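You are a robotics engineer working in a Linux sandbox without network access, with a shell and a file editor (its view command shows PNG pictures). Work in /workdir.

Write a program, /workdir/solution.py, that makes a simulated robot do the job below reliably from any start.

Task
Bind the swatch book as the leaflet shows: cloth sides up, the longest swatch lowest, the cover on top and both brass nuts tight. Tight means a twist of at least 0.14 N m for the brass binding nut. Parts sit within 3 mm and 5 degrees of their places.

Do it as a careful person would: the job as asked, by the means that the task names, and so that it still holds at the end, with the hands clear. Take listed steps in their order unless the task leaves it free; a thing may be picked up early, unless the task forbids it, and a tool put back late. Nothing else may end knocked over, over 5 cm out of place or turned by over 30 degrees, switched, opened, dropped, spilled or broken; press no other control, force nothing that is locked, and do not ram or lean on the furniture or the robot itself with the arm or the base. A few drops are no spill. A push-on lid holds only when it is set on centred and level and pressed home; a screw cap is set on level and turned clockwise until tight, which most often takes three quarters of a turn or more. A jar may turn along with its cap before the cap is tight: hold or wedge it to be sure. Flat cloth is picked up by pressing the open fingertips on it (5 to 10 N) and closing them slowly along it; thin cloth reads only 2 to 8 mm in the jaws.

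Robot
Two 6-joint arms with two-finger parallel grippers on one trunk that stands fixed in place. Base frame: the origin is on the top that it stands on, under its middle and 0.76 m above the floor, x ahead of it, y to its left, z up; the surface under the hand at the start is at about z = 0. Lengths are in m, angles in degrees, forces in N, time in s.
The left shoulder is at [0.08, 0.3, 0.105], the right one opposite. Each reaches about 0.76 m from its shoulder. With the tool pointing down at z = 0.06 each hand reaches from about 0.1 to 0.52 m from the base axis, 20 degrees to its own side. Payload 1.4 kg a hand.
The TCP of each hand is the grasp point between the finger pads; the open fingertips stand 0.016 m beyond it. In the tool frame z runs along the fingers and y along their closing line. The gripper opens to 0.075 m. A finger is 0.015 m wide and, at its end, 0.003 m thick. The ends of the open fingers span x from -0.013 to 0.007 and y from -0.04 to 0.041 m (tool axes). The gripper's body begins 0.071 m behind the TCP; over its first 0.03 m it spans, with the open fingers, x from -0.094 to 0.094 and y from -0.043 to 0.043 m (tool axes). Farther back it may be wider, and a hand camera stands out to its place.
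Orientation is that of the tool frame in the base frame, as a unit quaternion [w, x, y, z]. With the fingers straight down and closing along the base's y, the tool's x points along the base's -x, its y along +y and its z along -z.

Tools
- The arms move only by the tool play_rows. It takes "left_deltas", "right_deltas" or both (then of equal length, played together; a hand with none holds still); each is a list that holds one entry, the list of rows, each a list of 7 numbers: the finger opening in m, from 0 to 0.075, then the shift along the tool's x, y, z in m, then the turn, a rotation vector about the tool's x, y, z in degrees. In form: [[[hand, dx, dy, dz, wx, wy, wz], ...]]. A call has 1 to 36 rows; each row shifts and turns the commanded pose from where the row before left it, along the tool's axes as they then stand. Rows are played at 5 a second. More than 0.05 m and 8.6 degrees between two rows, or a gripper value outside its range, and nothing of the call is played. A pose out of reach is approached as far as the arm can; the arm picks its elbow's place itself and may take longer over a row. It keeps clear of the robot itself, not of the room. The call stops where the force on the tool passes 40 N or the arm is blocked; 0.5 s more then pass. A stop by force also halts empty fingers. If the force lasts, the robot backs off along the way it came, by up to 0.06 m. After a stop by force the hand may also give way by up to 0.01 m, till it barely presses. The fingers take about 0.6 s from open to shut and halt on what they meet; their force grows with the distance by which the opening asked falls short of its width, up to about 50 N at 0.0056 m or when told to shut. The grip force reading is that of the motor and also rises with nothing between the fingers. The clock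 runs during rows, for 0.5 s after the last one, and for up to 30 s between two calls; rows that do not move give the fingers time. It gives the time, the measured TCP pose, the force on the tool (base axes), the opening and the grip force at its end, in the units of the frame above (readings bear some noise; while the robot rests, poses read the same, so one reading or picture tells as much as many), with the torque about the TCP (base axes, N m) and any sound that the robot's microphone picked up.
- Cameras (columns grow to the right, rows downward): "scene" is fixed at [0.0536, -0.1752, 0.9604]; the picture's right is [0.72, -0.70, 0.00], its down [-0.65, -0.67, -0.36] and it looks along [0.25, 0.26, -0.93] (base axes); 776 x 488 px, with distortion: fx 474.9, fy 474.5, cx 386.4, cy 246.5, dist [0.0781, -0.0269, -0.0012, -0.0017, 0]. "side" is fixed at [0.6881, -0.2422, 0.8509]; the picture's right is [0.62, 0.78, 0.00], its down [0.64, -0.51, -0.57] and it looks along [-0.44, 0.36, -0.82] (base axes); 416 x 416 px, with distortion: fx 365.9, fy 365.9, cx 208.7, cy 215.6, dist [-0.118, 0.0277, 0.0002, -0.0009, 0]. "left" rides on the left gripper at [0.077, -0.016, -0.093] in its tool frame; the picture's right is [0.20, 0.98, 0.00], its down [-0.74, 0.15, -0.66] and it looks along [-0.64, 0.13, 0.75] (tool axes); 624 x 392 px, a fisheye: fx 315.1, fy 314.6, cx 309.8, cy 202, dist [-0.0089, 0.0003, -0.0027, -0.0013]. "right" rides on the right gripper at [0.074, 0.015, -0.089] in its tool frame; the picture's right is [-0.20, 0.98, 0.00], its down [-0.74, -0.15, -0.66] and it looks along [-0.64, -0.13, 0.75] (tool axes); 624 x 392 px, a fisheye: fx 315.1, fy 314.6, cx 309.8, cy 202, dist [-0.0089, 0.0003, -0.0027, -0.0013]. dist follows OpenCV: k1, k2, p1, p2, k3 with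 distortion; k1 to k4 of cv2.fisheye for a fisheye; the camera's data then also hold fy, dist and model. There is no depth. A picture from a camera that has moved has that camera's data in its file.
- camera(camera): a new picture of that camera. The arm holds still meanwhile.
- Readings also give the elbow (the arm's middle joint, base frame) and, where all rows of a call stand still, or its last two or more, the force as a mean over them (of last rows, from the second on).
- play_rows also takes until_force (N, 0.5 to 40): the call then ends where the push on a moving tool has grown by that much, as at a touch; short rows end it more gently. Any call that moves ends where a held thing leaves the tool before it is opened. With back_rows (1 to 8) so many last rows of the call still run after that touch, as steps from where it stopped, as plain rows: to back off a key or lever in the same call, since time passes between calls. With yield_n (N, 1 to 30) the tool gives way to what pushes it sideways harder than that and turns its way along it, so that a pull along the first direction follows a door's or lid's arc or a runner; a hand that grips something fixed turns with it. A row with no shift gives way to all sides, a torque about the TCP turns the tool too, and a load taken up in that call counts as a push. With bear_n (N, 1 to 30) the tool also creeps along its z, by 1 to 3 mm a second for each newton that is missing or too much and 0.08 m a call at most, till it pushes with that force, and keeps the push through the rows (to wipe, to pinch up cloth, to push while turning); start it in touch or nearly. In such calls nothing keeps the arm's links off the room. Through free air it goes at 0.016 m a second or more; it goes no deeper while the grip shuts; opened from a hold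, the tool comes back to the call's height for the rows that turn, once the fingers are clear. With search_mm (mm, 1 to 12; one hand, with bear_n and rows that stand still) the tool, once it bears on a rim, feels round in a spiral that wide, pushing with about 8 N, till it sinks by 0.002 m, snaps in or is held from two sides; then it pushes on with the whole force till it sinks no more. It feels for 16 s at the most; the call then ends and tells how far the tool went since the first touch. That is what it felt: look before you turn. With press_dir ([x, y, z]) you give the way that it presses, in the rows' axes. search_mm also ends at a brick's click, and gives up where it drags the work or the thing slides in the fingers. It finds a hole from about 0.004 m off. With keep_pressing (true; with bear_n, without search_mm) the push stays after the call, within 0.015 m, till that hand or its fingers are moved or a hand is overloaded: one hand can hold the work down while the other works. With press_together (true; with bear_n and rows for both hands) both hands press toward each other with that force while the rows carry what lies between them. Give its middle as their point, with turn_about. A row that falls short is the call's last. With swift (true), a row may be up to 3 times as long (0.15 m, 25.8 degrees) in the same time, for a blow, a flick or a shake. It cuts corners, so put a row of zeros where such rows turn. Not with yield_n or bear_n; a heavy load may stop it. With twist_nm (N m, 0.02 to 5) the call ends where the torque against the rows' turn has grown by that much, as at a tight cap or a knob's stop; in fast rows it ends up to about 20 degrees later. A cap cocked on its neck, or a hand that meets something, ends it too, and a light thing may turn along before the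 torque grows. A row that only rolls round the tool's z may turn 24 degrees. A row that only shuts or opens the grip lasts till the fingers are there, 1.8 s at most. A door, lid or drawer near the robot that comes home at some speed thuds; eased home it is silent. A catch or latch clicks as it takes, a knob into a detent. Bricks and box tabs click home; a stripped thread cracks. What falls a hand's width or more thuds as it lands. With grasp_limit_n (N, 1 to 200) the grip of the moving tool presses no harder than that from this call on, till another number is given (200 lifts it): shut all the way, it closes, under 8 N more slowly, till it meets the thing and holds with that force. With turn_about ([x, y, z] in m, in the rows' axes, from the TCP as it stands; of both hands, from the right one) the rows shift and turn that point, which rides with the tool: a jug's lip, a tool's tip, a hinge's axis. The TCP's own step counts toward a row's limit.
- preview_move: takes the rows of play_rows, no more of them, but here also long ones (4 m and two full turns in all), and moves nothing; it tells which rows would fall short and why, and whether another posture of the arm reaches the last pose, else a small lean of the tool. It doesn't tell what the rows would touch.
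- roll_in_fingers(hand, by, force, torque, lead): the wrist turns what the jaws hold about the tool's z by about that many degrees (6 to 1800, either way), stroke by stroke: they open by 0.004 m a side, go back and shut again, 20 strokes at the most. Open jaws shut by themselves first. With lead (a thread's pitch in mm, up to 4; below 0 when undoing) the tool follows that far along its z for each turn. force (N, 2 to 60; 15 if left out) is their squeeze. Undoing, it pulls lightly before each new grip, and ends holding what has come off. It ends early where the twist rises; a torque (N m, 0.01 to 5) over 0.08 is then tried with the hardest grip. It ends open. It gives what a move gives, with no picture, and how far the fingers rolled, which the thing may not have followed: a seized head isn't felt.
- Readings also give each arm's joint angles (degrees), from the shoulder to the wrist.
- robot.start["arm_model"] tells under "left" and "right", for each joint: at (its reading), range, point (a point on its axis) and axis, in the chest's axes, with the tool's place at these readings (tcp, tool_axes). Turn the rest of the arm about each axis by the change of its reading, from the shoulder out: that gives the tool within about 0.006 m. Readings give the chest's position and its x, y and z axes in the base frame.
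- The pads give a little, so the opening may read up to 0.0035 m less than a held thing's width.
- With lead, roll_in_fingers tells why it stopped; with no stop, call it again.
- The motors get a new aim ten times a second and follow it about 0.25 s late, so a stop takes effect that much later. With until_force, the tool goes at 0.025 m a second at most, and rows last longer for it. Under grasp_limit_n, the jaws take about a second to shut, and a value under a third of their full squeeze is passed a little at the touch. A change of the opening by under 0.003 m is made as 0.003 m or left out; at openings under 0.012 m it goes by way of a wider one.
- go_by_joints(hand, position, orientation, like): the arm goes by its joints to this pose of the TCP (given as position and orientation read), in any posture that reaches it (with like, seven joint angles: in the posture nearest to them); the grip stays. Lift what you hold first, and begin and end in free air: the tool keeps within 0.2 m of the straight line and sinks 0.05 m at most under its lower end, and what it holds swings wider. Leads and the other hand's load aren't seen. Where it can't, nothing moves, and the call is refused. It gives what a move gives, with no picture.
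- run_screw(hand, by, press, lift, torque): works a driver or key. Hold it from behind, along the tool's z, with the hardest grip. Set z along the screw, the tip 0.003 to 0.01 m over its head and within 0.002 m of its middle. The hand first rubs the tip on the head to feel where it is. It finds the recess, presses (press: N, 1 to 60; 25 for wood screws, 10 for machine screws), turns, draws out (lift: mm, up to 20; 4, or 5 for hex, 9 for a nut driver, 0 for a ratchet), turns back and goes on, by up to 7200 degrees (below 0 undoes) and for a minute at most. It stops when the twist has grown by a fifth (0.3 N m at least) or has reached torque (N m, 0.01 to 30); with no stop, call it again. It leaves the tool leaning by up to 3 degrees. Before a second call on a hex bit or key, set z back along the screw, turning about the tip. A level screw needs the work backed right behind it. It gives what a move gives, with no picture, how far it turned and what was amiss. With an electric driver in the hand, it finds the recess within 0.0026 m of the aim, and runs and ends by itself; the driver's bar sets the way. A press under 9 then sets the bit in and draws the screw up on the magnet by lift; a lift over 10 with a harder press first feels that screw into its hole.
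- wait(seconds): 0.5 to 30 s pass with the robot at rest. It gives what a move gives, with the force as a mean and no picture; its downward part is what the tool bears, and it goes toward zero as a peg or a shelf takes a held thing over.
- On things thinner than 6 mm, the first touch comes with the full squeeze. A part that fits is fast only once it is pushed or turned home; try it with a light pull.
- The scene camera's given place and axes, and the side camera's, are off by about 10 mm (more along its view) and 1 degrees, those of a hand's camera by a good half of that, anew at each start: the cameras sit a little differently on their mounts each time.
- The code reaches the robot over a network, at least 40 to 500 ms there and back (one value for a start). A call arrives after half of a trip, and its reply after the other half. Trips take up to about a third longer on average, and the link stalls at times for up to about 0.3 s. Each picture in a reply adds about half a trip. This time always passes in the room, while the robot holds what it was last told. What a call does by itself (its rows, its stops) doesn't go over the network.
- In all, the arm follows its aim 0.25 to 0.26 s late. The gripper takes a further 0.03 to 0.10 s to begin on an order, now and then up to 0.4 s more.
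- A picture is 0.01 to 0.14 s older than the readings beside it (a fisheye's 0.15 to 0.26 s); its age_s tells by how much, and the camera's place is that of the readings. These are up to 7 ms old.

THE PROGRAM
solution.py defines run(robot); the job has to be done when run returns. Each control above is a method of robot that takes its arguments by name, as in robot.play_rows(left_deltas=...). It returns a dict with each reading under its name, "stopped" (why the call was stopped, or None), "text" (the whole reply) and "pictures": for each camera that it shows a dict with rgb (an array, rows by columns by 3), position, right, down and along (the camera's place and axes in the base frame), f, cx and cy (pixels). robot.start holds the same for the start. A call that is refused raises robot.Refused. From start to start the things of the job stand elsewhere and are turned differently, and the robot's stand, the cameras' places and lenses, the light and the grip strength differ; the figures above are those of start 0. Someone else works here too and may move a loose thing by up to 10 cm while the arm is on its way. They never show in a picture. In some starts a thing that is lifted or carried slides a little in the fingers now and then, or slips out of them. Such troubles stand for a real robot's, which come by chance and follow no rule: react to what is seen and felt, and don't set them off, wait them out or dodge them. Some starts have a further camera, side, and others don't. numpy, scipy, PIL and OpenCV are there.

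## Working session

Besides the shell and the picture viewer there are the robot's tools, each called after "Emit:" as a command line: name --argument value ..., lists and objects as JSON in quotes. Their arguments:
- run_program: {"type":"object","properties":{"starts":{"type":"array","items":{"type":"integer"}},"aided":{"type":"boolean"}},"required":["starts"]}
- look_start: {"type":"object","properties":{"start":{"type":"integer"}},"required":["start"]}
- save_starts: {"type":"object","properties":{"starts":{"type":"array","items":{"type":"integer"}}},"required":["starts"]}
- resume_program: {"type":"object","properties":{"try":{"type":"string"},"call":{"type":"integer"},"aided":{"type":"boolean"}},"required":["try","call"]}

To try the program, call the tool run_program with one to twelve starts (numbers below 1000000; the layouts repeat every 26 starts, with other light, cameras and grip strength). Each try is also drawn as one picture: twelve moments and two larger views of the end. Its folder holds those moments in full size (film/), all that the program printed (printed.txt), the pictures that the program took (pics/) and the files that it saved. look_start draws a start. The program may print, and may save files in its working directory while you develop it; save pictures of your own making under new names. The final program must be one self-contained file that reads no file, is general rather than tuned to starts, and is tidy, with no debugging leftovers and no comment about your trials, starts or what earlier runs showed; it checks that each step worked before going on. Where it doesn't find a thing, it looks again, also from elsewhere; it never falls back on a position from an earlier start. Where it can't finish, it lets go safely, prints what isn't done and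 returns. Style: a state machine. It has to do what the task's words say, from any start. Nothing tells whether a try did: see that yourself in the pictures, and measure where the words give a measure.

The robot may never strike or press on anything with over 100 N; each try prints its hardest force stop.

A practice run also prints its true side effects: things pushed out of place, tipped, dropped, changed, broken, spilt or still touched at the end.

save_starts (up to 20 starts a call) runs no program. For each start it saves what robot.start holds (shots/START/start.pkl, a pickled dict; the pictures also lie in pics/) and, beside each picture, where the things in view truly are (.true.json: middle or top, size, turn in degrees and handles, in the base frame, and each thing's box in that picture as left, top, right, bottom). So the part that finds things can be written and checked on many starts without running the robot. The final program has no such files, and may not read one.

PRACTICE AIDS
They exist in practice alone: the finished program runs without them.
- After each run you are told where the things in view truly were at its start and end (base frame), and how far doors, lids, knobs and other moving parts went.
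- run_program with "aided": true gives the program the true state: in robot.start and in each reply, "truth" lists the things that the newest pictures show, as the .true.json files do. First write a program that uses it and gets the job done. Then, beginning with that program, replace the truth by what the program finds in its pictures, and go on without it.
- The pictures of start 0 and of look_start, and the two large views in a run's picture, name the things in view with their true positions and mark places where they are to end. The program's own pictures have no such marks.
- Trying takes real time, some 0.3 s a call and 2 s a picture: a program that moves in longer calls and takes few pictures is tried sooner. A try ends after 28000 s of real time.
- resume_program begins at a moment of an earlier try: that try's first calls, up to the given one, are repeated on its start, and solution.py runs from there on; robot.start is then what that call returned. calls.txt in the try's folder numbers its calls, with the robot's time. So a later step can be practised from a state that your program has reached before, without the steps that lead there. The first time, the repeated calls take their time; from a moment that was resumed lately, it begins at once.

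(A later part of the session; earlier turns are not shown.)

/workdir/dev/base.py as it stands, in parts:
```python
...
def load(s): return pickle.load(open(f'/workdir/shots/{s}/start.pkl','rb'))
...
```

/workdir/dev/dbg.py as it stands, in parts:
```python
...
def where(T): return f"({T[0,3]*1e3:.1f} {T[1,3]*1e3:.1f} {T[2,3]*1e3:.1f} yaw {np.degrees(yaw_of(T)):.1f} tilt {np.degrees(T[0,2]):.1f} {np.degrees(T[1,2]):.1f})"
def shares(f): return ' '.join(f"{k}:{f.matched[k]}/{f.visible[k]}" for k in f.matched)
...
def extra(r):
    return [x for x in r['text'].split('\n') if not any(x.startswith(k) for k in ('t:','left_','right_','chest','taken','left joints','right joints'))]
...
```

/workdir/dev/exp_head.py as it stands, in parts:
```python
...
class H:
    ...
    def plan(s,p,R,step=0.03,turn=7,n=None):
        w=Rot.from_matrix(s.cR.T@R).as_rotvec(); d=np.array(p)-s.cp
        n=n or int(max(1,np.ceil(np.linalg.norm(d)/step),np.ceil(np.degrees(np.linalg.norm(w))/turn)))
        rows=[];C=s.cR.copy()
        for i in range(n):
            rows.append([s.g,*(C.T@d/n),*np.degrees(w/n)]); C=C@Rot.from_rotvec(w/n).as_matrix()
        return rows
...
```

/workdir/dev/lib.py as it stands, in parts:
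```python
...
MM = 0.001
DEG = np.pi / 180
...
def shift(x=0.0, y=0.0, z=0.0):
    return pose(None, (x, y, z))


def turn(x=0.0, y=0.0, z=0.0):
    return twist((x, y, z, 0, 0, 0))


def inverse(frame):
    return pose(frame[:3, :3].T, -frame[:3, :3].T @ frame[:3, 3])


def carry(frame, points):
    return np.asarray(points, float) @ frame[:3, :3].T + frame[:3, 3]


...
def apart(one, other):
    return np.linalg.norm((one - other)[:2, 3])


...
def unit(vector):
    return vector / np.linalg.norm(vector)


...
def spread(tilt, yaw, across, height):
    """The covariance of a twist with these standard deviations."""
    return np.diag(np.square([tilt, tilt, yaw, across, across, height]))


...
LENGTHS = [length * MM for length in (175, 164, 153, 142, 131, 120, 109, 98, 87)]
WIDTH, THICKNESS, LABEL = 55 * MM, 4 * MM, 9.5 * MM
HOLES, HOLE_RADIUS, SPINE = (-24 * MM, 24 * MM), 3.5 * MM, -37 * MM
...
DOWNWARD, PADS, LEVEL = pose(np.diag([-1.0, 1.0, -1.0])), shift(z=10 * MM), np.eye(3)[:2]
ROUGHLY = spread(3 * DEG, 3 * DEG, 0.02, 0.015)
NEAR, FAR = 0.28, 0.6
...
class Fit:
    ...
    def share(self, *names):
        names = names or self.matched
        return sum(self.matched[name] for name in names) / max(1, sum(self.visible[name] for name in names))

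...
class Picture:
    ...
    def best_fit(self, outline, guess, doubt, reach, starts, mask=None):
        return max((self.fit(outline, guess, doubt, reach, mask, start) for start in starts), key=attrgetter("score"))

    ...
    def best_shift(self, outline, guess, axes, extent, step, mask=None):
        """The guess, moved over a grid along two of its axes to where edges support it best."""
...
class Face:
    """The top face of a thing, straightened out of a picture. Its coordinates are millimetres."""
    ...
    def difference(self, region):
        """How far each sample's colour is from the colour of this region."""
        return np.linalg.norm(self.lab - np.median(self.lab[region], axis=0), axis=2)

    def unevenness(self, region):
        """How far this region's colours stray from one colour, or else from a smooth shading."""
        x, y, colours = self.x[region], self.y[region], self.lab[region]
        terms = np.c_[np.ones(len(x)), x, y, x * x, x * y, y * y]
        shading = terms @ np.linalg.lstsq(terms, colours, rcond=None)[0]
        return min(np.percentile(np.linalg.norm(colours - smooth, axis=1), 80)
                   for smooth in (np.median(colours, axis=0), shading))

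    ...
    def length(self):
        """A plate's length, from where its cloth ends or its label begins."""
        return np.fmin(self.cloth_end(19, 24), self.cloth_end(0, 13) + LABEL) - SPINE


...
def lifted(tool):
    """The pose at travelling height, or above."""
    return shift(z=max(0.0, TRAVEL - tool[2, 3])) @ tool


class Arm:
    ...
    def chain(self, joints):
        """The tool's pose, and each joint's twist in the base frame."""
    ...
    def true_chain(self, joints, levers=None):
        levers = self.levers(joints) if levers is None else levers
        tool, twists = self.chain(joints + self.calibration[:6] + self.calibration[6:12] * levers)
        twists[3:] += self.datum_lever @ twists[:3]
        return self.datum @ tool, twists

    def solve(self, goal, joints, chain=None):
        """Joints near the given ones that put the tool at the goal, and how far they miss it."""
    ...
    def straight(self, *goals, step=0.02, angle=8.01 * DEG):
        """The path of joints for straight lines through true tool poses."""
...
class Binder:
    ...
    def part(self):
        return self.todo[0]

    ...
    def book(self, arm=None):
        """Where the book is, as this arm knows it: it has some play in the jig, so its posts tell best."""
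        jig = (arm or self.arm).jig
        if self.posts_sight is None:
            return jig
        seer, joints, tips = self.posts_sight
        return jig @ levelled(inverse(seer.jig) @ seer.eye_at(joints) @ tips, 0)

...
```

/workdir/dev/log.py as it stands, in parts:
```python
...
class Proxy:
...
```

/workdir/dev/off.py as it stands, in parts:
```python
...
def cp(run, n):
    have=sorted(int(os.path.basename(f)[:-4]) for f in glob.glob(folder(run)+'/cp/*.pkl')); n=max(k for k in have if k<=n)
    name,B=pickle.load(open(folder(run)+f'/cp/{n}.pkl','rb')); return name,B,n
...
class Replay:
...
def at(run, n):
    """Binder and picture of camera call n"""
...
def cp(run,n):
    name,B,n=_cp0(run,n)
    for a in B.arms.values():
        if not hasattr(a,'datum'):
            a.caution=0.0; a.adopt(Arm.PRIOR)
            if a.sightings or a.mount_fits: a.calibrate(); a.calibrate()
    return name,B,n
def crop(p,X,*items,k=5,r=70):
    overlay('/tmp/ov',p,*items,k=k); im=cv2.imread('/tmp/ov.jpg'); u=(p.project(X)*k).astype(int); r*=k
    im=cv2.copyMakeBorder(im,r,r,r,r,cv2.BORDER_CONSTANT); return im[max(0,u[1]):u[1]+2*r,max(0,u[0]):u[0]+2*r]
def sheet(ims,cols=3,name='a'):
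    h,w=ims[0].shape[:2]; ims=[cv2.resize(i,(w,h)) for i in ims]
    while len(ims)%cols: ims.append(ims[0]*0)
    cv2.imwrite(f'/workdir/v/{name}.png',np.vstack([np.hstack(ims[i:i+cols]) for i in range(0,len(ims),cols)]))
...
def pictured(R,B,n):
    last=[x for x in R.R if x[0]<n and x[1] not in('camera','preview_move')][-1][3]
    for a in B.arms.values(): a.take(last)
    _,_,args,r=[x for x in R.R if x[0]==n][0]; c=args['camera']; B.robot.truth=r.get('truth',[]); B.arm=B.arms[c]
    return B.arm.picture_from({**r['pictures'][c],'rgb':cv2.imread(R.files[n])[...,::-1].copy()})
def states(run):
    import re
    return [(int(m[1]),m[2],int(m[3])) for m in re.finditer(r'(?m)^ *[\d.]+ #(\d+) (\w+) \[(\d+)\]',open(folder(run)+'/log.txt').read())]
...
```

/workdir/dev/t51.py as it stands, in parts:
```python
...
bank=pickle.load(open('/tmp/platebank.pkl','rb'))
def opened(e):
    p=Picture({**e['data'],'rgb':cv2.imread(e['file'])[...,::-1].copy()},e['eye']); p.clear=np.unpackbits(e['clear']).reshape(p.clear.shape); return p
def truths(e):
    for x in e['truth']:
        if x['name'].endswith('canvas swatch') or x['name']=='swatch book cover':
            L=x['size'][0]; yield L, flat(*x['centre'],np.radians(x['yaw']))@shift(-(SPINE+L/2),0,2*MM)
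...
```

```bash
cd /workdir && cat > dev/t52.py <<'EOF'
exec(open('/workdir/dev/t51.py').read().split("if __name__")[0])
C=pickle.load(open('/tmp/platecand.pkl','rb'))
def feats(i):
    e=bank[i]; p=opened(e); out=[]
    for c in C[i]:
        fit=c['fit']; face=Face(p,fit.in_camera)
        cloth = (np.abs(face.x) < 33) & (face.y > -12) & (face.y < 23)
        sh=fit.share("near"), fit.share("far"), fit.share("spine")
        holes=[]
        for x in HOLES:
            distance = np.hypot(face.x - x / MM, face.y) * MM
            ring = (distance > HOLE_RADIUS + 2.5 * MM) & (distance < HOLE_RADIUS + 5.5 * MM)
            d = face.difference(ring); holes.append((d[distance < 0.7 * HOLE_RADIUS].max()-1)/np.percentile(d[ring], 75))
        out.append(dict(i=i,run=e['run'],n=e['n'],state=e['state'],k=e['k'],L=c['L'],inbook=c['inbook'],z=c['z'],dist=np.linalg.norm(fit.in_camera[:3,3]),sh=sh,hs=(fit.share('hole 0'),fit.share('hole 1')),un=face.unevenness(cloth),holes=holes,length=face.length(),usable=face.usable[cloth].mean(),W=c['W']))
    return out
if __name__=='__main__':
    with Pool(2) as P: F_=sum(P.map(feats,list(C),8),[])
    pickle.dump(F_,open('/tmp/platefeat.pkl','wb'))
    def passes(f): return min(f['sh'])>.3 and np.mean(f['sh'])>.62 and f['un']<14 and sum(h>1.75 for h in f['holes'])>=(1 if abs(f['length']-.087)<.003 else 2)
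    for i in C:
        e=bank[i]
        if e['state']!='approach': continue
        t=LENGTHS[e['k']]; T=[T for L,T in truths(e) if abs(L-t)<.002]
        if not T or apart(T[0],e['plan'])>.03: continue
        m=[f for f in F_ if f['i']==i and abs(f['L']-t)<.002]
        if not any(passes(f) and abs(f['length']-t)<.0055 for f in m):
            print(e['run'],e['n'],round(t*1e3),[(np.round(f['sh'],2).tolist(),round(f['un'],1),np.round(f['holes'],1).tolist(),round(f['length']*1e3,1)) for f in m][:2])
    print('false passing',[(f['run'],f['n'],f['state'],round(f['length']*1e3,1),round(f['dist'],2),np.round(f['W'][:3,3]*1e3).tolist()) for f in F_ if not f['L'] and passes(f)])
EOF
time python3 dev/t52.py 2>&1 | cut -c1-3000
```

```text
/workdir/dev/t52.py:13: RuntimeWarning: divide by zero encountered in scalar divide
  d = face.difference(ring); holes.append((d[distance < 0.7 * HOLE_RADIUS].max()-1)/np.percentile(d[ring], 75))
/workdir/dev/t52.py:13: RuntimeWarning: divide by zero encountered in scalar divide
  d = face.difference(ring); holes.append((d[distance < 0.7 * HOLE_RADIUS].max()-1)/np.percentile(d[ring], 75))
020_start84 70 164 [([1.0, 0.72, 0.89], np.float64(5.7), [6.099999904632568, 8.5], np.float64(158.5))]
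020_start89 52 164 [([1.0, 0.96, 0.89], np.float32(2.8), [14.600000381469727, 27.399999618530273], np.float64(170.0))]
027_start142 62 164 [([1.0, 0.84, 0.89], np.float64(6.6), [5.099999904632568, 8.300000190734863], np.float64(170.0))]
027_start142 138 142 [([1.0, 1.0, 1.0], np.float64(7.7), [26.600000381469727, 14.699999809265137], np.float64(125.5))]
027_start150 308 98 [([1.0, 1.0, 0.28], np.float64(4.3), [9.300000190734863, 18.799999237060547], np.float64(97.5))]
027_start151 64 164 [([1.0, 0.96, 1.0], np.float64(5.5), [13.800000190734863, 4.5], np.float64(80.5))]
027_start151 88 164 [([1.0, 0.96, 1.0], np.float64(5.5), [15.199999809265137, 8.899999618530273], np.float64(79.5))]
027_start151 118 164 [([1.0, 1.0, 1.0], np.float64(5.3), [15.300000190734863, 4.800000190734863], np.float64(82.5))]
027_start154 247 98 [([1.0, 1.0, 0.28], np.float64(4.6), [12.899999618530273, 14.199999809265137], np.float64(97.5))]
false passing [('019_start56', 21, 'survey', np.float64(172.5), np.float64(0.37), [276.0, 125.0, 26.0]), ('019_start57', 21, 'survey', np.float64(110.0), np.float64(0.38), [284.0, 125.0, 27.0]), ('019_start57', 27, 'survey', np.float64(85.5), np.float64(0.36), [277.0, 123.0, 27.0]), ('019_start57', 41, 'approach', np.float64(173.5), np.float64(0.2), [278.0, 114.0, 23.0]), ('019_start58', 71, 'survey', np.float64(169.5), np.float64(0.38), [274.0, 130.0, 30.0]), ('019_start61', 27, 'approach', np.float64(184.5), np.float64(0.44), [278.0, 100.0, 15.0]), ('019_start61', 210, 'approach', np.float64(85.5), np.float64(0.35), [267.0, 3.0, 10.0]), ('019_start61', 210, 'approach', np.float64(86.5), np.float64(0.4), [267.0, 48.0, 9.0]), ('019_start62', 25, 'survey', np.float64(100.0), np.float64(0.32), [280.0, 219.0, 30.0]), ('019_start62', 33, 'survey', np.float64(nan),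 np.float64(0.31), [283.0, 205.0, 34.0]), ('019_start64', 21, 'survey', np.float64(174.5), np.float64(0.32), [280.0, 114.0, 30.0]), ('019_start64', 23, 'survey', np.float64(100.0), np.float64(0.37), [282.0, 127.0, 31.0]), ('019_start64', 29, 'survey', np.float64(86.5), np.float64(0.36), [279.0, 122.0, 22.0]), ('019_start64', 31, 'survey', np.float64(98.5), np.float64(0.37), [203.0, 279.0, 6.0]), ('019_start64', 257, 'approach', np.float64(87.0), np.float64(0.35), [293.0, -14.0, 19.0]), ('019_start64', 257, 'approach', np.float64(87.0), np.float64(0.36), [267.0, -9.0, 17.0]), ('019_start67', 22, 'survey', np.float64(107.0), np.float64(0.35), [279.0, 173.0, 31.0]), ('019_start68', 21, 'survey', np.float64(98.0), np.float64(0.32), [278.0, 220.0, 32.0]), ('019_start68', 23, 'survey', np.float64(88.5), np.float64(0.36), [347.0, 414.0, 2.0]), ('019_start68', 210, 'survey', np.float64(85.5), np.float64(0.53), [583.0, 267.0, 15.0]), ('019_start70', 22, 'survey', np.float64(98.0), np.float64(0.31), [278.0, 221.0, 30.0]), ('019_start70', 30, 'survey', np.float64(nan), np.float64(0.31), [276.0, 205.0, 31.0]), ('019_start70', 30, 'survey', np.float64(86.5), np.float64(0.49), [588.0, 231.0, 19.0]), ('019_start72', 21, 'survey', np.float64(94.0), np.float64(0.37), [282.0, 125.0, 29.0]), ('019_start72', 27, 'survey', np.float64(91.5), np.float64(0.36), [277.0, 123.0, 27.0]), ('019_start72', 29, 'survey', np.float64(89.5), np.float64(0.42), [403.0, 311.0, 1.0]), ('019_start72', 243, 'approach', np.float64(87.5), np.float64(0.36), [262.0, -2.0, 13.0]), ('019_start72', 243, 'approach', np.float64(85.5), np.float64(0.39), [262.0, 35.0, 17.0]), ('019_start72', 243, 'approach', np.float64(84.5), np.float64(0.36), [287.0, 5.0, 21.0]), ('019_start73', 29, 'survey', np.float64(89.5), np.float64(0.37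), [322.0, 312.0, 8.0]), ('019_start76', 21, 'survey', np.float64(100.0), np.float64(0.32), [277.0, 223.0, 30.0]), ('019_start76', 208, 'approach', np.float64(115.5), np.float64(0.32), [324.0, -87.0, 29.0]), ('020_start100', 144, 'approach', np.float64(88.0), np.float64(0.37), [578.0, 235.0, 10.0]), ('020_start100', 237,
real	0m47.704s
user	1m30.082s
sys	0m2.356s
```

```bash
cd /workdir && cat > dev/t53.py <<'EOF'
"""lane profiles of true candidates (after the refit) and of inspect pictures"""
exec(open('/workdir/dev/t51.py').read().split("if __name__")[0])
C=pickle.load(open('/tmp/platecand.pkl','rb'))
def prof(i):
    e=bank[i]; p=opened(e); out=[]
    for c in C[i]:
        fit=c['fit']; sh=fit.share("near"), fit.share("far"), fit.share("spine")
        if c['L'] and not c['inbook'] and min(sh)>.25 and np.mean(sh)>.62:
            dist=np.linalg.norm(fit.in_camera[:3,3])
            if c['L']>.088 and dist<NEAR: fit=p.fit(partial(plate_outline,c['L'],with_end=False),fit.in_camera,ROUGHLY,3)
            f=Face(p,fit.in_camera); f.lab=f.lab.astype(np.float16); f.x=f.x.astype(np.int16); f.y=f.y.astype(np.int16)
            out.append(dict(run=e['run'],n=e['n'],kind='near' if dist<NEAR else 'far',L=c['L'],face=f.__dict__,dist=dist,target=e['state']=='approach' and abs(LENGTHS[e['k']]-c['L'])<.002))
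    return out
def insp(d):
    run=os.path.basename(d); R=Replay(run); S=states(run); out=[]
    for (n0,name,k),(n1,_,k1) in zip(S,S[1:]):
        if name!='inspect' or k1==k: continue
        try: _,B,_=cp(run,n1); part=B.done[-1]
        except Exception as e: continue
        B.robot=Proxy(R,n0)
        n=[x[0] for x in R.R if n0<x[0]<=n1 and x[1]=='camera'][-1]; p=pictured(R,B,n)
        guess=inverse(p.eye)@B.book()@part.seat
        starts = [guess] + [p.best_shift(part.outline, guess @ turn(z=yaw * DEG), LEVEL, 1.5 * MM, 0.5 * MM) for yaw in (0, -1.5, 1.5)]
        fit = p.best_fit(part.outline, guess, spread(0.3 * DEG, 1.2 * DEG, 0.8 * MM, 0.4 * MM), 3, starts)
        f=Face(p,fit.in_camera); f.lab=f.lab.astype(np.float16); f.x=f.x.astype(np.int16); f.y=f.y.astype(np.int16)
        out.append(dict(run=run,n=n,kind='book',L=part.length,face=f.__dict__,dist=.2,target=True))
    return out
if __name__=='__main__':
    with Pool(2) as P:
        F_=sum(P.map(prof,list(C),8),[])+sum(P.map(insp,sorted(glob.glob('runs/020_*')+glob.glob('runs/023_*')+glob.glob('runs/027_*')),1),[])
    pickle.dump(F_,open('/tmp/faces.pkl','wb')); print({k:sum(f['kind']==k for f in F_) for k in ('near','far','book')})
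EOF
time python3 dev/t53.py 2>&1 | tail -3; ls -la /tmp/faces.pkl
```

```text
{'near': 905, 'far': 1509, 'book': 307}
-rw-r--r-- 1 agent agent 333839593 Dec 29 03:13 /tmp/faces.pkl
real	0m25.603s
user	0m42.714s
sys	0m5.017s
```

```bash
cd /workdir && cat > dev/t54.py <<'EOF'
import sys,pickle; sys.path.insert(0,'/workdir/dev')
from lib import *
import os
if not os.path.exists('/tmp/lanes.pkl'):
    F_=pickle.load(open('/tmp/faces.pkl','rb')); out=[]
    for f in F_:
        d=f.pop('face'); y=d['y'][:,0]; lab=d['lab'].astype(np.float32); f['x']=d['x'][0]
        for name,(lo,hi) in dict(side=(19,24),mid=(0,13)).items():
            lanes=(abs(y)>=lo)&(abs(y)<hi); u=d['usable'][lanes]
            f[name]=((lab[lanes]*u[...,None]).sum(0)/(u.sum(0)[:,None]+1e-6), u.mean(0))
        out.append(f)
    pickle.dump(out,open('/tmp/lanes.pkl','wb'))
F_=pickle.load(open('/tmp/lanes.pkl','rb'))
def old(x,colours,usable):
    for index in np.flatnonzero(x[4:-9] > 40):
        if usable[index + 8] < 0.3: break
        change = colours[index + 8] - colours[index]; shading = colours[index] - colours[index - 8]
        if min(np.linalg.norm(change), np.linalg.norm(change - shading)) > 9:
            steps = np.linalg.norm(np.diff(colours[index + 3:index + 13], axis=0), axis=1)
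            return (x[index + 3 + steps.argmax()] + 0.5) * MM
    return np.nan
def make(thr,damp,w):
    def new(x,colours,usable):
        for index in np.flatnonzero(x[:-12] > 36):
            if usable[index + w] < 0.3: break
            shade=unit(colours[index]+(16,0,0))
            change = colours[index + w] - colours[index]; shading = colours[index] - colours[index - w]
            size=lambda v: np.linalg.norm(v-damp*shade*(v@shade))
            if min(size(change), size(change - shading)) > thr:
                steps = np.linalg.norm(np.diff(colours[index + w-4:index + w+5], axis=0), axis=1)
                return (x[index + w-4 + steps.argmax()] + 0.5) * MM
        return np.nan
    return new
def report(name,fn,show=False):
    s=name
    for kind in ('near','far','book'):
        E=[]
        for f in F_:
            if f['kind']!=kind: continue
            a=fn(f['x'],*f['side'])
            if kind!='book': a=np.fmin(a,fn(f['x'],*f['mid'])+LABEL)
            E.append((a-SPINE-f['L'])*1e3)
            if show and kind!='far' and abs(E[-1])>(5 if kind=='near' else 2.6) or show and kind=='book' and np.isnan(E[-1]): print('  ',kind,f['run'],f['n'],round(f['L']*1e3),f['target'],round(E[-1],1),round((fn(f['x'],*f['side'])-SPINE)*1e3,1),round((fn(f['x'],*f['mid'])+LABEL-SPINE)*1e3,1))
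        E=np.array(E); lim=dict(near=5.5,far=14,book=2.6)[kind]
        s+=f" | {kind} nan {np.isnan(E).sum():3d} short {(E<-lim).sum():3d} long {(E>lim).sum():3d} p90 {np.nanpercentile(abs(E),90):.1f}"
    print(s)
if __name__=='__main__':
    report('old         ',old,True)
    for w in (4,6,8):
        for damp in (0,.4,.6):
            for thr in (6,7.5,9): report(f'{w} {damp} {thr}'.ljust(12),make(thr,damp,w))
EOF
python3 dev/t54.py 2>&1 | tail -50
```

```text
   near 019_start57 159 109 False -21.0 122.5 88.0
   near 019_start57 171 109 False -21.0 122.5 88.0
   near 019_start62 149 98 False -6.5 91.5 nan
   near 019_start67 87 98 False -11.0 110.5 87.0
   near 019_start68 28 142 False -55.0 156.5 87.0
   near 020_start80 42 120 False -7.5 112.5 122.0
   near 020_start81 104 109 False 5.5 114.5 nan
   near 023_start105 43 142 False -55.0 152.5 87.0
   near 023_start112 146 98 False -11.0 108.5 87.0
   near 023_start120 28 142 False -55.0 159.5 87.0
   near 023_start120 102 109 False -10.5 98.5 nan
   near 023_start122 28 142 False 9.0 151.5 151.0
   near 023_start128 28 109 False -22.0 129.5 87.0
   near 023_start128 108 98 False -18.5 79.5 98.0
   near 023_start128 186 98 False -11.0 112.5 87.0
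   near 027_start142 138 142 True -16.5 125.5 142.0
   near 027_start145 133 109 False 6.5 115.5 nan
   near 027_start151 64 164 True -81.5 82.5 164.0
   near 027_start151 88 164 True -84.5 79.5 164.0
   near 027_start151 118 164 True -81.5 82.5 164.0
   book 020_start84 253 120 True 3.5 123.5 120.0
   book 020_start89 262 109 True 3.5 112.5 93.0
old          | near nan  10 short  17 long   2 p90 2.5 | far nan 127 short  79 long   9 p90 7.0 | book nan   0 short   0 long   2 p90 0.5
4 0 6        | near nan   9 short  21 long   2 p90 2.5 | far nan 133 short  76 long  19 p90 8.0 | book nan   0 short   0 long   1 p90 0.5
4 0 7.5      | near nan  10 short  15 long   3 p90 2.5 | far nan 154 short  70 long  29 p90 9.0 | book nan   0 short   0 long   1 p90 0.5
4 0 9        | near nan  10 short  14 long   4 p90 2.5 | far nan 187 short  58 long  48 p90 11.0 | book nan   0 short   0 long   3 p90 0.5
4 0.4 6      | near nan  10 short  13 long   4 p90 2.5 | far nan 155 short  55 long  42 p90 10.0 | book nan   0 short   0 long   1 p90 0.5
4 0.4 7.5    | near nan  10 short   8 long   7 p90 2.0 | far nan 211 short  38 long  70 p90 12.0 | book nan   0 short   0 long   2 p90 0.5
4 0.4 9      | near nan  11 short   6 long   9 p90 2.0 | far nan 299 short  24 long  72 p90 12.0 | book nan   0 short   0 long   3 p90 0.5
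4 0.6 6      | near nan  10 short   8 long   7 p90 2.0 | far nan 184 short  35 long  71 p90 11.0 | book nan   0 short   0 long   1 p90 0.5
4 0.6 7.5    | near nan  10 short   3 long  11 p90 2.0 | far nan 279 short  23 long  73 p90 12.0 | book nan   0 short   0 long   2 p90 0.5
4 0.6 9      | near nan  11 short   2 long  13 p90 2.0 | far nan 384 short  13 long  68 p90 11.0 | book nan   0 short   0 long   3 p90 0.5
6 0 6        | near nan   9 short  31 long   1 p90 2.5 | far nan 123 short  89 long   8 p90 7.5 | book nan   0 short   6 long   1 p90 0.5
6 0 7.5      | near nan  10 short  19 long   2 p90 2.5 | far nan 126 short  81 long  11 p90 7.0 | book nan   0 short   0 long   1 p90 0.5
6 0 9        | near nan  10 short  15 long   3 p90 2.5 | far nan 129 short  75 long  12 p90 7.0 | book nan   0 short   0 long   2 p90 0.5
6 0.4 6      | near nan  10 short  14 long   3 p90 2.5 | far nan 129 short  75 long  12 p90 7.0 | book nan   0 short   1 long   1 p90 0.5
6 0.4 7.5    | near nan  10 short  10 long   5 p90 2.0 | far nan 130 short  58 long  27 p90 7.5 | book nan   0 short   0 long   1 p90 0.5
6 0.4 9      | near nan  10 short   7 long   8 p90 2.0 | far nan 134 short  49 long  46 p90 9.0 | book nan   0 short   0 long   2 p90 0.5
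6 0.6 6      | near nan  10 short   9 long   6 p90 2.0 | far nan 129 short  52 long  37 p90 8.0 | book nan   0 short   1 long   1 p90 0.5
6 0.6 7.5    | near nan  10 short   6 long   9 p90 2.0 | far nan 131 short  44 long  51 p90 9.0 | book nan   0 short   0 long   1 p90 0.5
6 0.6 9      | near nan  10 short   3 long  11 p90 2.0 | far nan 144 short  43 long  65 p90 10.6 | book nan   0 short   0 long   2 p90 0.5
8 0 6        | near nan  10 short  41 long   1 p90 2.5 | far nan 123 short  91 long   7 p90 8.0 | book nan   0 short   3 long   1 p90 0.5
8 0 7.5      | near nan  10 short  20 long   2 p90 2.5 | far nan 125 short  84 long   8 p90 7.5 | book nan   0 short   1 long   1 p90 0.5
8 0 9        | near nan  10 short  16 long   2 p90 2.5 | far nan 127 short  79 long   9 p90 7.0 | book nan   0 short   0 long   2 p90 0.5
8 0.4 6      | near nan  10 short  14 long   2 p90 2.5 | far nan 128 short  80 long   8 p90 7.0 | book nan   0 short   1 long   1 p90 0.5
8 0.4 7.5    | near nan  10 short   9 long   5 p90 2.0 | far nan 129 short  66 long  16 p90 7.0 | book nan   0 short   0 long   1 p90 0.5
8 0.4 9      | near nan  10 short   7 long   8 p90 2.0 | far nan 130 short  53 long  28 p90 6.5 | book nan   0 short   0 long   2 p90 0.5
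8 0.6 6      | near nan  10 short   9 long   5 p90 2.0 | far nan 129 short  61 long  23 p90 7.5 | book nan   0 short   1 long   1 p90 0.5
8 0.6 7.5    | near nan  10 short   6 long   9 p90 2.0 | far nan 130 short  49 long  39 p90 8.0 | book nan   0 short   0 long   1 p90 0.5
8 0.6 9      | near nan  11 short   3 long  11 p90 2.0 | far nan 130 short  47 long  46 p90 8.0 | book nan   0 short   0 long   2 p90 0.5
```

```bash
cd /workdir && python3 - <<'EOF'
s=open('dev/t54.py').read()
s=s.replace("""f[name]=((lab[lanes]*u[...,None]).sum(0)/(u.sum(0)[:,None]+1e-6), u.mean(0))""",
"""both=u[:,1:]&u[:,:-1]; st=(np.diff(lab[lanes],axis=1)*both[...,None]).sum(0)/(both.sum(0)[:,None]+1e-6); c=np.vstack([np.zeros(3),st.cumsum(0)]); k=45+36; c+=(lab[lanes][:,k]*u[:,k,None]).sum(0)/(u[:,k].sum()+1e-6)-c[k]
            f[name]=(c, u.mean(0))""")
s=s.replace("for w in (4,6,8):","for w in (8,):").replace("(6,7.5,9)","(7.5,9)")
open('dev/t54.py','w').write(s)
EOF
rm /tmp/lanes.pkl; python3 dev/t54.py 2>&1 | tail -50
```

```text
   near 019_start57 159 109 False -21.0 122.5 88.0
   near 019_start57 171 109 False -21.0 122.5 88.0
   near 019_start62 149 98 False -6.5 91.5 nan
   near 019_start67 87 98 False -11.0 110.5 87.0
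   near 019_start68 28 142 False -55.0 156.5 87.0
   near 020_start80 42 120 False -7.5 112.5 122.0
   near 020_start81 104 109 False 5.5 114.5 nan
   near 023_start105 43 142 False -55.0 152.5 87.0
   near 023_start112 146 98 False -11.0 108.5 87.0
   near 023_start120 28 142 False -55.0 159.5 87.0
   near 023_start122 28 142 False 9.0 151.5 151.0
   near 023_start128 28 109 False -22.0 129.5 87.0
   near 023_start128 186 98 False -11.0 112.5 87.0
   near 027_start142 138 142 True -16.5 125.5 142.0
   near 027_start145 133 109 False 6.5 115.5 nan
   book 020_start84 253 120 True 3.5 123.5 120.0
   book 020_start89 262 109 True 3.5 112.5 93.0
old          | near nan  10 short  12 long   2 p90 2.0 | far nan 128 short  77 long  10 p90 7.0 | book nan   0 short   0 long   2 p90 0.5
8 0 7.5      | near nan  10 short  12 long   2 p90 2.0 | far nan 126 short  81 long   9 p90 7.4 | book nan   0 short   1 long   1 p90 0.5
8 0 9        | near nan  10 short  11 long   2 p90 2.0 | far nan 128 short  77 long  10 p90 7.0 | book nan   0 short   0 long   2 p90 0.5
8 0.4 7.5    | near nan  10 short   8 long   5 p90 2.0 | far nan 129 short  65 long  16 p90 7.0 | book nan   0 short   0 long   1 p90 0.5
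8 0.4 9      | near nan  10 short   6 long   8 p90 2.0 | far nan 130 short  52 long  28 p90 6.5 | book nan   0 short   0 long   2 p90 0.5
8 0.6 7.5    | near nan  10 short   5 long   9 p90 2.0 | far nan 130 short  48 long  39 p90 7.6 | book nan   0 short   0 long   1 p90 0.5
8 0.6 9      | near nan  11 short   3 long  11 p90 2.0 | far nan 130 short  46 long  46 p90 8.0 | book nan   0 short   0 long   2 p90 0.5
```

```bash
cd /workdir && grep -B12 -A14 "SETBACK" runs/027_start143/log.txt | cut -c1-220; echo; grep -B12 -A22 "SETBACK the fingers" runs/027_start142/log.txt | cut -c1-250
```

```text
    measure (475.2 -182.7 10.3 yaw -85.2 tilt 0.2 0.5) spine:17/18 near:34/34 far:34/34 hole 0:8/20 hole 1:13/20 end:14/14 TRUE(475 -185 15 yaw -85 tilt 0)
    plan right (473.3 -159.7 12.2 yaw -85.2 tilt 0.2 0.5) S 0 via stopover over 0
 280.0 #156 grasp [5] right
    measure (473.7 -182.9 10.2 yaw -85.2 tilt 0.3 0.9) spine:18/18 near:33/34 far:34/34 hole 0:12/20 hole 1:5/20 end:14/14 TRUE(475 -185 15 yaw -85 tilt 0)
 289.1 #161 set_down [5] right
    held  [-1.3 0.1 -1.4 | 0.1 -0.4 0.8] at [285.0 186.4 47.8 | -0.8 -1.0 5.5] spine:18/18 near:25/26 far:17/17 hole 0:7/20 hole 1:7/20 end:14/14 op 54.2 TRUE(471 -186 86 yaw -84 tilt 0)
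    held  [-1.6 0.1 -1.0 | 0.4 -0.2 0.9] at [-22.0 -127.0 44.8 | 0.1 -0.1 -75.3] spine:18/18 near:26/26 far:16/17 hole 0:5/20 hole 1:3/20 end:14/14 op 54.2 TRUE(134 128 75 yaw -166 tilt 1)
    seen 102@(156,147,7,-165)
 309.5 #172 choose [5] right
    plan left (157.2 145.9 4.0 yaw -165.2 tilt 0.0 0.0) S 0  over 0
 309.5 #173 approach [5] right
    seen 
  SETBACK it is not where it was seen
 329.3 #178 recover [5] left
    seen 
 331.7 #181 choose [5] left
 331.7 #181 survey [5] left
    seen 108@(305,-178,20,-85) 86@(413,27,19,-87) 0@(275,-107,9,-0)
    seen 0@(139,65,17,-0)
    seen 120@(158,136,2,-165)
 343.1 #187 choose [5] left
    plan left (158.0 135.8 17.0 yaw -165.1 tilt 0.0 0.0) S 0  over 0
 343.1 #188 approach [5] left
    seen 119@(156,133,6,-165)
    measure (134.1 127.7 2.8 yaw -165.3 tilt 0.0 0.0) spine:18/18 near:34/34 far:34/34 hole 0:13/20 hole 1:13/20 end:14/14 TRUE(135 129 2 yaw -165 tilt 0)
    plan left (156.3 133.5 4.8 yaw -165.3 tilt 0.0 0.0) S 0  over 0
 348.8 #191 grasp [5] left

 610.0 #335 inspect [7] left
    book (282.2 112.0 0.0 yaw -89.7 tilt 0.0 0.0) back [0.4 0.9 0.0 | 0.0 0.0 1.3] | post 0:23/32 post 1:30/32 BACK(281 59 yaw -90)
    flat True spine:17/18 near:25/28 far:28/28 hole 0:12/20 hole 1:15/20 end:13/14 [0.5 0.9 -0.2 | -0.1 -0.0 -0.8] TRUE(281 99 41 yaw -90 tilt 0)
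    DONE the swatch of 98 mm
 612.5 #337 choose [8] left
    plan left (417.0 -8.7 17.0 yaw -72.7 tilt 0.0 0.0) S 8  over 0
 612.5 #338 approach [8] left
    seen 86@(425,-9,13,-73)
    measure (426.6 -14.9 10.4 yaw -73.1 tilt 0.8 1.4) spine:18/18 near:25/25 far:25/25 hole 0:13/20 hole 1:13/20 end:14/14 TRUE(422 -15 15 yaw -73 tilt 0)
    plan left (424.7 -8.7 12.3 yaw -73.1 tilt 0.8 1.4) S 8  over 0
 616.5 #341 grasp [8] left
    measure (425.0 -14.8 10.3 yaw -73.1 tilt 0.5 1.1) spine:17/18 near:25/25 far:22/25 hole 0:7/20 hole 1:6/20 end:14/14 TRUE(422 -15 15 yaw -73 tilt 0)
  SETBACK the fingers did not close on it
 623.1 #345 recover [8] left
  SETBACK the left arm was stopped: it fell short
 628.9 #347 recover [8] left
    seen 
 630.9 #350 choose [8] left
    plan left (266.6 -9.8 17.0 yaw 90.6 tilt 0.0 0.0) R 0 via stopover over 0
 630.9 #353 approach [8] left
    seen 86@(415,-8,23,-72)
 637.6 #355 choose [8] left
    plan right (415.3 -8.0 22.7 yaw -71.6 tilt 1.2 -1.5) R 15  over 0
 637.6 #356 approach [8] left
    seen 90@(419,-7,14,-74)
    measure (420.4 -13.0 13.8 yaw -73.6 tilt 0.0 0.0) spine:18/18 near:25/25 far:25/25 hole 0:19/20 hole 1:20/20 end:7/14 TRUE(422 -15 15 yaw -73 tilt 0)
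    plan right (418.5 -6.8 15.8 yaw -73.6 tilt 0.0 0.0) R 15  over 0
 652.9 #360 grasp [8] right
    measure (419.7 -13.1 14.2 yaw -73.8 tilt 0.0 0.0) spine:18/18 near:25/25 far:25/25 hole 0:18/20 hole 1:19/20 end:14/14 TRUE(422 -15 15 yaw -73 tilt 0)
 662.6 #365 line_up [8] right
    held  [-1.8 -0.1 0.6 | 0.0 -0.1 -0.0] at [123.8 136.4 44.4 | -0.2 -0.2 15.0] spine:18/18 near:8/8 far:16/16 hole 0:17/20 hole 1:11/20 end:14/14 op 54.2 TRUE(421 -15 91 yaw -74 tilt 0)
    held  [-1.9 -0.1 0.6 | 0.3 0.1 -0.0] at [-29.2 -59.9 36.0 | 0.3 -0.1 -0.2] spine:17/18 near:8/8 far:16/16 hole 0:16/20 hole 1:12/20 end:14/14 op 54.2 TRUE(221 135 80 yaw -89 tilt 1)
    book (279.1 114.2 0.0 yaw -90.4 tilt 0.0 0.0) back [1.9 0.7 0.0 | 0.0 0.0 0.5] | post 0:27/32 post 1:32/32 BACK(281 59 yaw -90)
 668.4 #369 thread [8] right
    held  [-1.8 -0.1 0.5 | 0.3 -0.0 -0.0] at [1.2 0.6 15.9 | 0.1 -0.3 -0.3] spine:18/18 near:8/8 far:16/16 hole 0:17/20 hole 1:18/20 end:14/14 op 54.2 TRUE(282 104 61 yaw -90 tilt 0)
```

```bash
cd /workdir && cat > /tmp/v2.py <<'EOF'
exec(open('/workdir/dev/off.py').read())
R=Replay('027_start142')
for n,what,args,r in R.R:
    if 341<=n<=350 and what=='play_rows':
        print(n,args,np.round(np.array(r['left_position'])*1e3,1),r['left_opening'],r['left_grip_force'],r['left_wrist_force'],r['left_joint angles'],r['stopped'],[x for x in extra(r) if x.strip()])
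ims=[]
for n in (340,343):
    B,p=at('027_start142',n); part=B.part
    g=inverse(p.eye)@B.plan.frame
    fit=p.best_fit(part.outline,g,ROUGHLY,5,[g,p.best_shift(part.outline,g,LEVEL,8*MM,MM)])
    print(n,where(p.eye@fit.in_camera),shares(fit),fit.score)
    for dz in (2,4,6):
        ray=fit.in_camera[:3,3]/(p.eye[:3,:3]@fit.in_camera[:3,3])[2]
        s=shift(*(ray*dz*MM))@fit.in_camera
        f2=p.fit(part.outline,s,ROUGHLY,3); print('  ',dz,where(p.eye@f2.in_camera),shares(f2),round(f2.score,1))
    ims.append(crop(p,carry(fit.in_camera,(.006,0,0)),(part.outline,fit.in_camera),k=4,r=100))
sheet(ims,2)
EOF
python3 /tmp/v2.py; cat dev/dbg.py | head -40
```

```text
342 {} [422.7 -27.9  46.6] 0.0749 0.0 [2.8, -1.7, 0.2] [42.8, 49.5, 0.0, 51.0, 66.9, 83.9, -31.9] None []
344 {} [421.7 -27.4  25.8] 0.0749 0.0 [3.8, -2.7, 0.1] [42.9, 49.4, 0.0, 56.0, 62.3, 84.3, -31.8] None []
345 {'grasp_limit_n': 25} [421.6 -27.9  24.9] 0.0671 23.2 [2.5, -3.1, 1.5] [43.0, 49.4, 0.0, 56.1, 62.1, 84.3, -31.8] None []
346 {} [422.  -27.9  24.6] 0.0749 0.1 [2.5, -2.4, 0.1] [42.9, 49.4, 0.0, 56.2, 62.0, 84.2, -31.8] None []
347 {} [437.2 -41.8 110.5] 0.0749 0.0 [-2.2, 1.7, -2.2] [42.9, 54.1, 0.0, 28.2, 79.4, 84.3, -31.9] None []
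348 {} [437.2 -41.8 110.5] 0.0749 0.0 [-1.5, 1.7, -2.0] [42.9, 54.1, 0.0, 28.2, 79.4, 84.3, -31.9] None []
349 {} [438.9 -43.3 109.8] 0.0749 0.1 [6.6, -3.3, 0.9] [43.0, 54.2, 0.0, 28.4, 78.8, 84.4, -31.8] None []
340 (423.9 -6.2 17.9 yaw -72.9 tilt 0.8 -1.9) spine:18/18 near:25/25 far:15/25 hole 0:11/20 hole 1:11/20 end:14/14 53.6955
   2 (423.9 -6.2 17.9 yaw -72.9 tilt 0.7 -2.0) spine:18/18 near:25/25 far:15/25 hole 0:11/20 hole 1:11/20 end:14/14 53.7
   4 (423.9 -6.2 17.9 yaw -72.9 tilt 0.7 -2.0) spine:18/18 near:25/25 far:15/25 hole 0:11/20 hole 1:11/20 end:14/14 53.7
   6 (423.9 -6.2 17.9 yaw -73.0 tilt 0.9 -1.9) spine:18/18 near:25/25 far:15/25 hole 0:11/20 hole 1:11/20 end:14/14 53.7
343 (423.1 -8.6 12.1 yaw -73.0 tilt 0.1 1.1) spine:16/18 near:25/25 far:21/25 hole 0:9/20 hole 1:6/20 end:14/14 55.059853
   2 (423.1 -8.6 12.1 yaw -73.0 tilt 0.0 1.1) spine:17/18 near:25/25 far:21/25 hole 0:9/20 hole 1:6/20 end:14/14 55.5
   4 (423.0 -7.2 14.6 yaw -73.0 tilt 0.5 -0.4) spine:17/18 near:25/25 far:15/25 hole 0:7/20 hole 1:7/20 end:14/14 51.0
   6 (420.5 -4.1 18.3 yaw -72.8 tilt 1.4 -0.7) spine:11/18 near:4/25 far:16/25 hole 0:3/20 hole 1:11/20 end:9/14 24.2

import pickle, time, sys, os
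np.set_printoptions(precision=2, suppress=True, linewidth=200)
LOG = sys.stdout if os.environ.get('REPLAY') else open('log.txt', 'w', buffering=1)
def say(*a): print(*a, file=LOG)
def show(T): v = untwist(T); return f"[{v[3]*1e3:.1f} {v[4]*1e3:.1f} {v[5]*1e3:.1f} | {np.degrees(v[0]):.1f} {np.degrees(v[1]):.1f} {np.degrees(v[2]):.1f}]"
def where(T): return f"({T[0,3]*1e3:.1f} {T[1,3]*1e3:.1f} {T[2,3]*1e3:.1f} yaw {np.degrees(yaw_of(T)):.1f} tilt {np.degrees(T[0,2]):.1f} {np.degrees(T[1,2]):.1f})"
def shares(f): return ' '.join(f"{k}:{f.matched[k]}/{f.visible[k]}" for k in f.matched)
def overlay(name, picture, *items, k=2):
    im = cv2.resize(picture.data['rgb'][..., ::-1], None, fx=k, fy=k, interpolation=cv2.INTER_CUBIC)
    for (outline, T), col in zip(items, ((0,255,0),(255,0,255),(255,255,0),(0,0,255))*9):
        X = np.vstack(list(outline(inverse(T)[:3,3]).values()))[:, :3]
        for u in picture.project(carry(T, X)):
            x, y = ((u+.5)*k-.5).round().astype(int); im[max(y,0):max(y+2,0), max(x,0):max(x+2,0)] = col
    cv2.imwrite(name+'.jpg', im)
def extra(r):
    return [x for x in r['text'].split('\n') if not any(x.startswith(k) for k in ('t:','left_','right_','chest','taken','left joints','right joints'))]
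def true_of(robot, key, camera='left'):
    r = robot.camera(camera=camera); return [(x['centre'], x['yaw'], x['tilt']) for x in r.get('truth', []) if key in x['name']]
```

View /workdir/v/a.png

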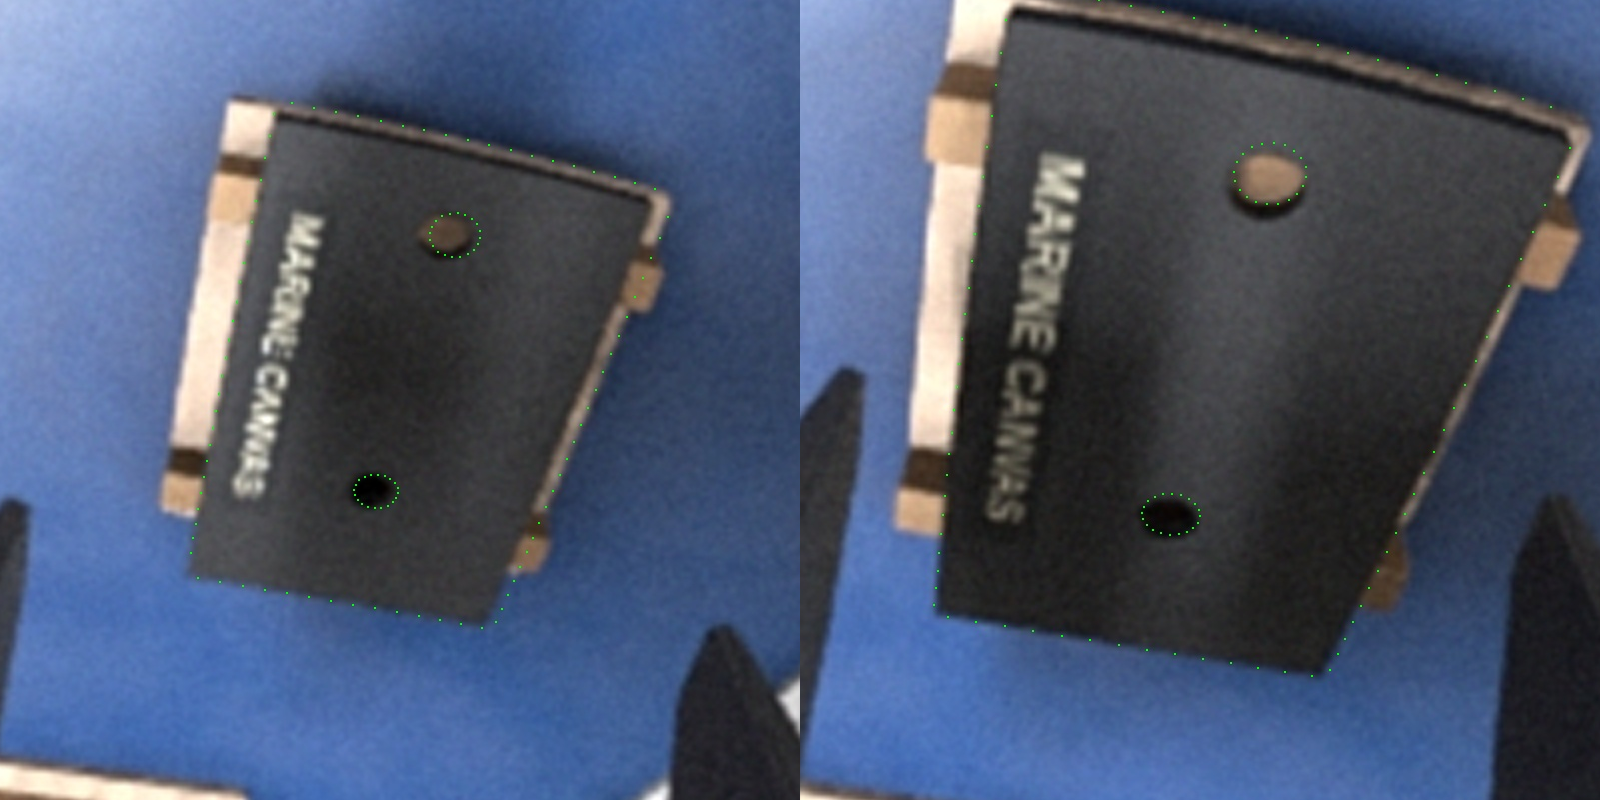

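```bash
cd /workdir && cat > /tmp/v2.py <<'EOF'
exec(open('/workdir/dev/off.py').read())
R=Replay('027_start142')
name,B,n=cp('027_start142',345); a=B.arms['left']; print(name,n,'trim',np.degrees(a.trim),'calib',np.degrees(a.calibration[:6]),a.calibration[6:12])
print('tool',where(a.tool),'read',where(a.read_tool),'cmd',where(a.command))
path=a.straight(lifted(a.tool),step=8*MM)
for j in path: print(np.degrees(j),where(a.true_chain(j)[0]),where(a.chain(j+a.trim)[0]))
name,B,n=cp('027_start142',347); a=B.arms['left']
print('tool',where(a.tool),'read',where(a.read_tool),'cmd',where(a.command),np.degrees(a.joints), np.degrees(a.solve(a.command,a.joints,a.chain)[0]))
print([x for x in R.R if x[0]==347][0][3]['text'][:600])
EOF
python3 /tmp/v2.py; grep -n "^347\|^346\|^348" runs/027_start142/calls.txt | cut -c1-300; grep -c "" runs/027_start142/calls.txt; sed -n 345,348p runs/027_start142/calls.txt | cut -c1-300
```

```text
recover 345 trim [-0.18  0.08 -0.24  0.15 -0.04 -0.24] calib [-0.04 -1.13  0.62  3.42  0.7   1.94] [ 0.   -0.07 -0.04 -0.12 -0.35  0.  ]
tool (424.5 -12.3 16.0 yaw 107.0 tilt 1.6 -8.3) read (421.6 -27.9 24.9 yaw 104.4 tilt 5.0 -12.5) cmd (422.6 -27.0 28.8 yaw 104.4 tilt 5.2 -12.9)
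[ 42.96  49.42  54.34  63.89  84.26 -31.77] (424.5 -12.3 23.7 yaw 107.0 tilt 1.6 -8.3) (422.7 -26.9 33.0 yaw 104.4 tilt 5.0 -12.5)
[ 42.96  49.38  52.69  65.59  84.26 -31.77] (424.5 -12.3 31.3 yaw 107.0 tilt 1.6 -8.3) (422.5 -26.7 40.6 yaw 104.4 tilt 5.0 -12.5)
[ 42.96  49.41  50.91  67.34  84.26 -31.77] (424.5 -12.3 38.9 yaw 107.0 tilt 1.6 -8.3) (422.3 -26.5 48.2 yaw 104.4 tilt 5.0 -12.5)
[ 42.96  49.52  48.96  69.17  84.26 -31.77] (424.5 -12.3 46.6 yaw 107.0 tilt 1.6 -8.3) (422.1 -26.3 55.8 yaw 104.4 tilt 5.0 -12.5)
[ 42.96  49.74  46.84  71.09  84.26 -31.77] (424.5 -12.3 54.2 yaw 107.0 tilt 1.6 -8.3) (421.9 -26.1 63.4 yaw 104.4 tilt 5.0 -12.5)
[ 42.96  50.07  44.5   73.1   84.26 -31.77] (424.5 -12.3 61.8 yaw 107.0 tilt 1.6 -8.3) (421.7 -25.8 71.0 yaw 104.4 tilt 5.0 -12.5)
[ 42.96  50.55  41.89  75.24  84.26 -31.77] (424.5 -12.3 69.5 yaw 107.0 tilt 1.6 -8.3) (421.4 -25.6 78.6 yaw 104.4 tilt 5.0 -12.5)
[ 42.96  51.2   38.94  77.55  84.26 -31.77] (424.5 -12.3 77.1 yaw 107.0 tilt 1.6 -8.3) (421.1 -25.4 86.1 yaw 104.4 tilt 5.0 -12.5)
[ 42.96  52.09  35.52  80.08  84.26 -31.77] (424.5 -12.3 84.7 yaw 107.0 tilt 1.6 -8.3) (420.9 -25.1 93.6 yaw 104.4 tilt 5.0 -12.5)
[ 42.96  53.34  31.38  82.97  84.26 -31.77] (424.5 -12.3 92.4 yaw 107.0 tilt 1.6 -8.3) (420.6 -24.8 101.1 yaw 104.4 tilt 5.0 -12.5)
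[ 42.97  53.7   28.89  85.12  84.26 -31.77] (423.0 -11.0 100.0 yaw 107.0 tilt 1.6 -8.3) (418.8 -23.3 108.6 yaw 104.4 tilt 5.0 -12.5)
tool (442.3 -28.2 99.3 yaw 106.4 tilt 5.8 -12.1) read (437.2 -41.8 110.5 yaw 103.5 tilt 9.2 -16.3) cmd (420.4 -24.3 107.8 yaw 104.4 tilt 4.9 -12.4) [ 42.93  54.17  28.14  79.43  84.32 -31.82] [ 42.75  55.42  25.68  86.69  84.22 -32.04]
t: 628.9
left_position: [0.4372, -0.0418, 0.1105]
left_orientation: [0.153, 0.605, 0.779, -0.064]
left_wrist_force: [-2.2, 1.7, -2.2]
left_wrist_torque: [-0.47, -0.5, 0.0]
left_opening: 0.0749
left_grip_force: 0.0
left_joint angles: [42.9, 54.1, 0.0, 28.2, 79.4, 84.3, -31.9]
left_elbow: [0.231, 0.1409, 0.26]
right_position: [0.1554, -0.4654, 0.2337]
right_orientation: [0.153, 0.492, 0.852, -0.091]
right_wrist_force: [0.2, 0.1, -0.1]
right_wrist_torque: [-0.01, -0.03, 0.02]
right_opening: 0.0749
right_grip_force: 0.0
right_joint angles: [-59.9, -20.5, 0.0, 95.3, 84.7, 90.2, 0.1]
right_elbow: [0
346:346 624.2 s play_rows
347:347 628.9 s play_rows
348:348 629.8 s play_rows
508
345 623.1 s play_rows
346 624.2 s play_rows
347 628.9 s play_rows
348 629.8 s play_rows
```

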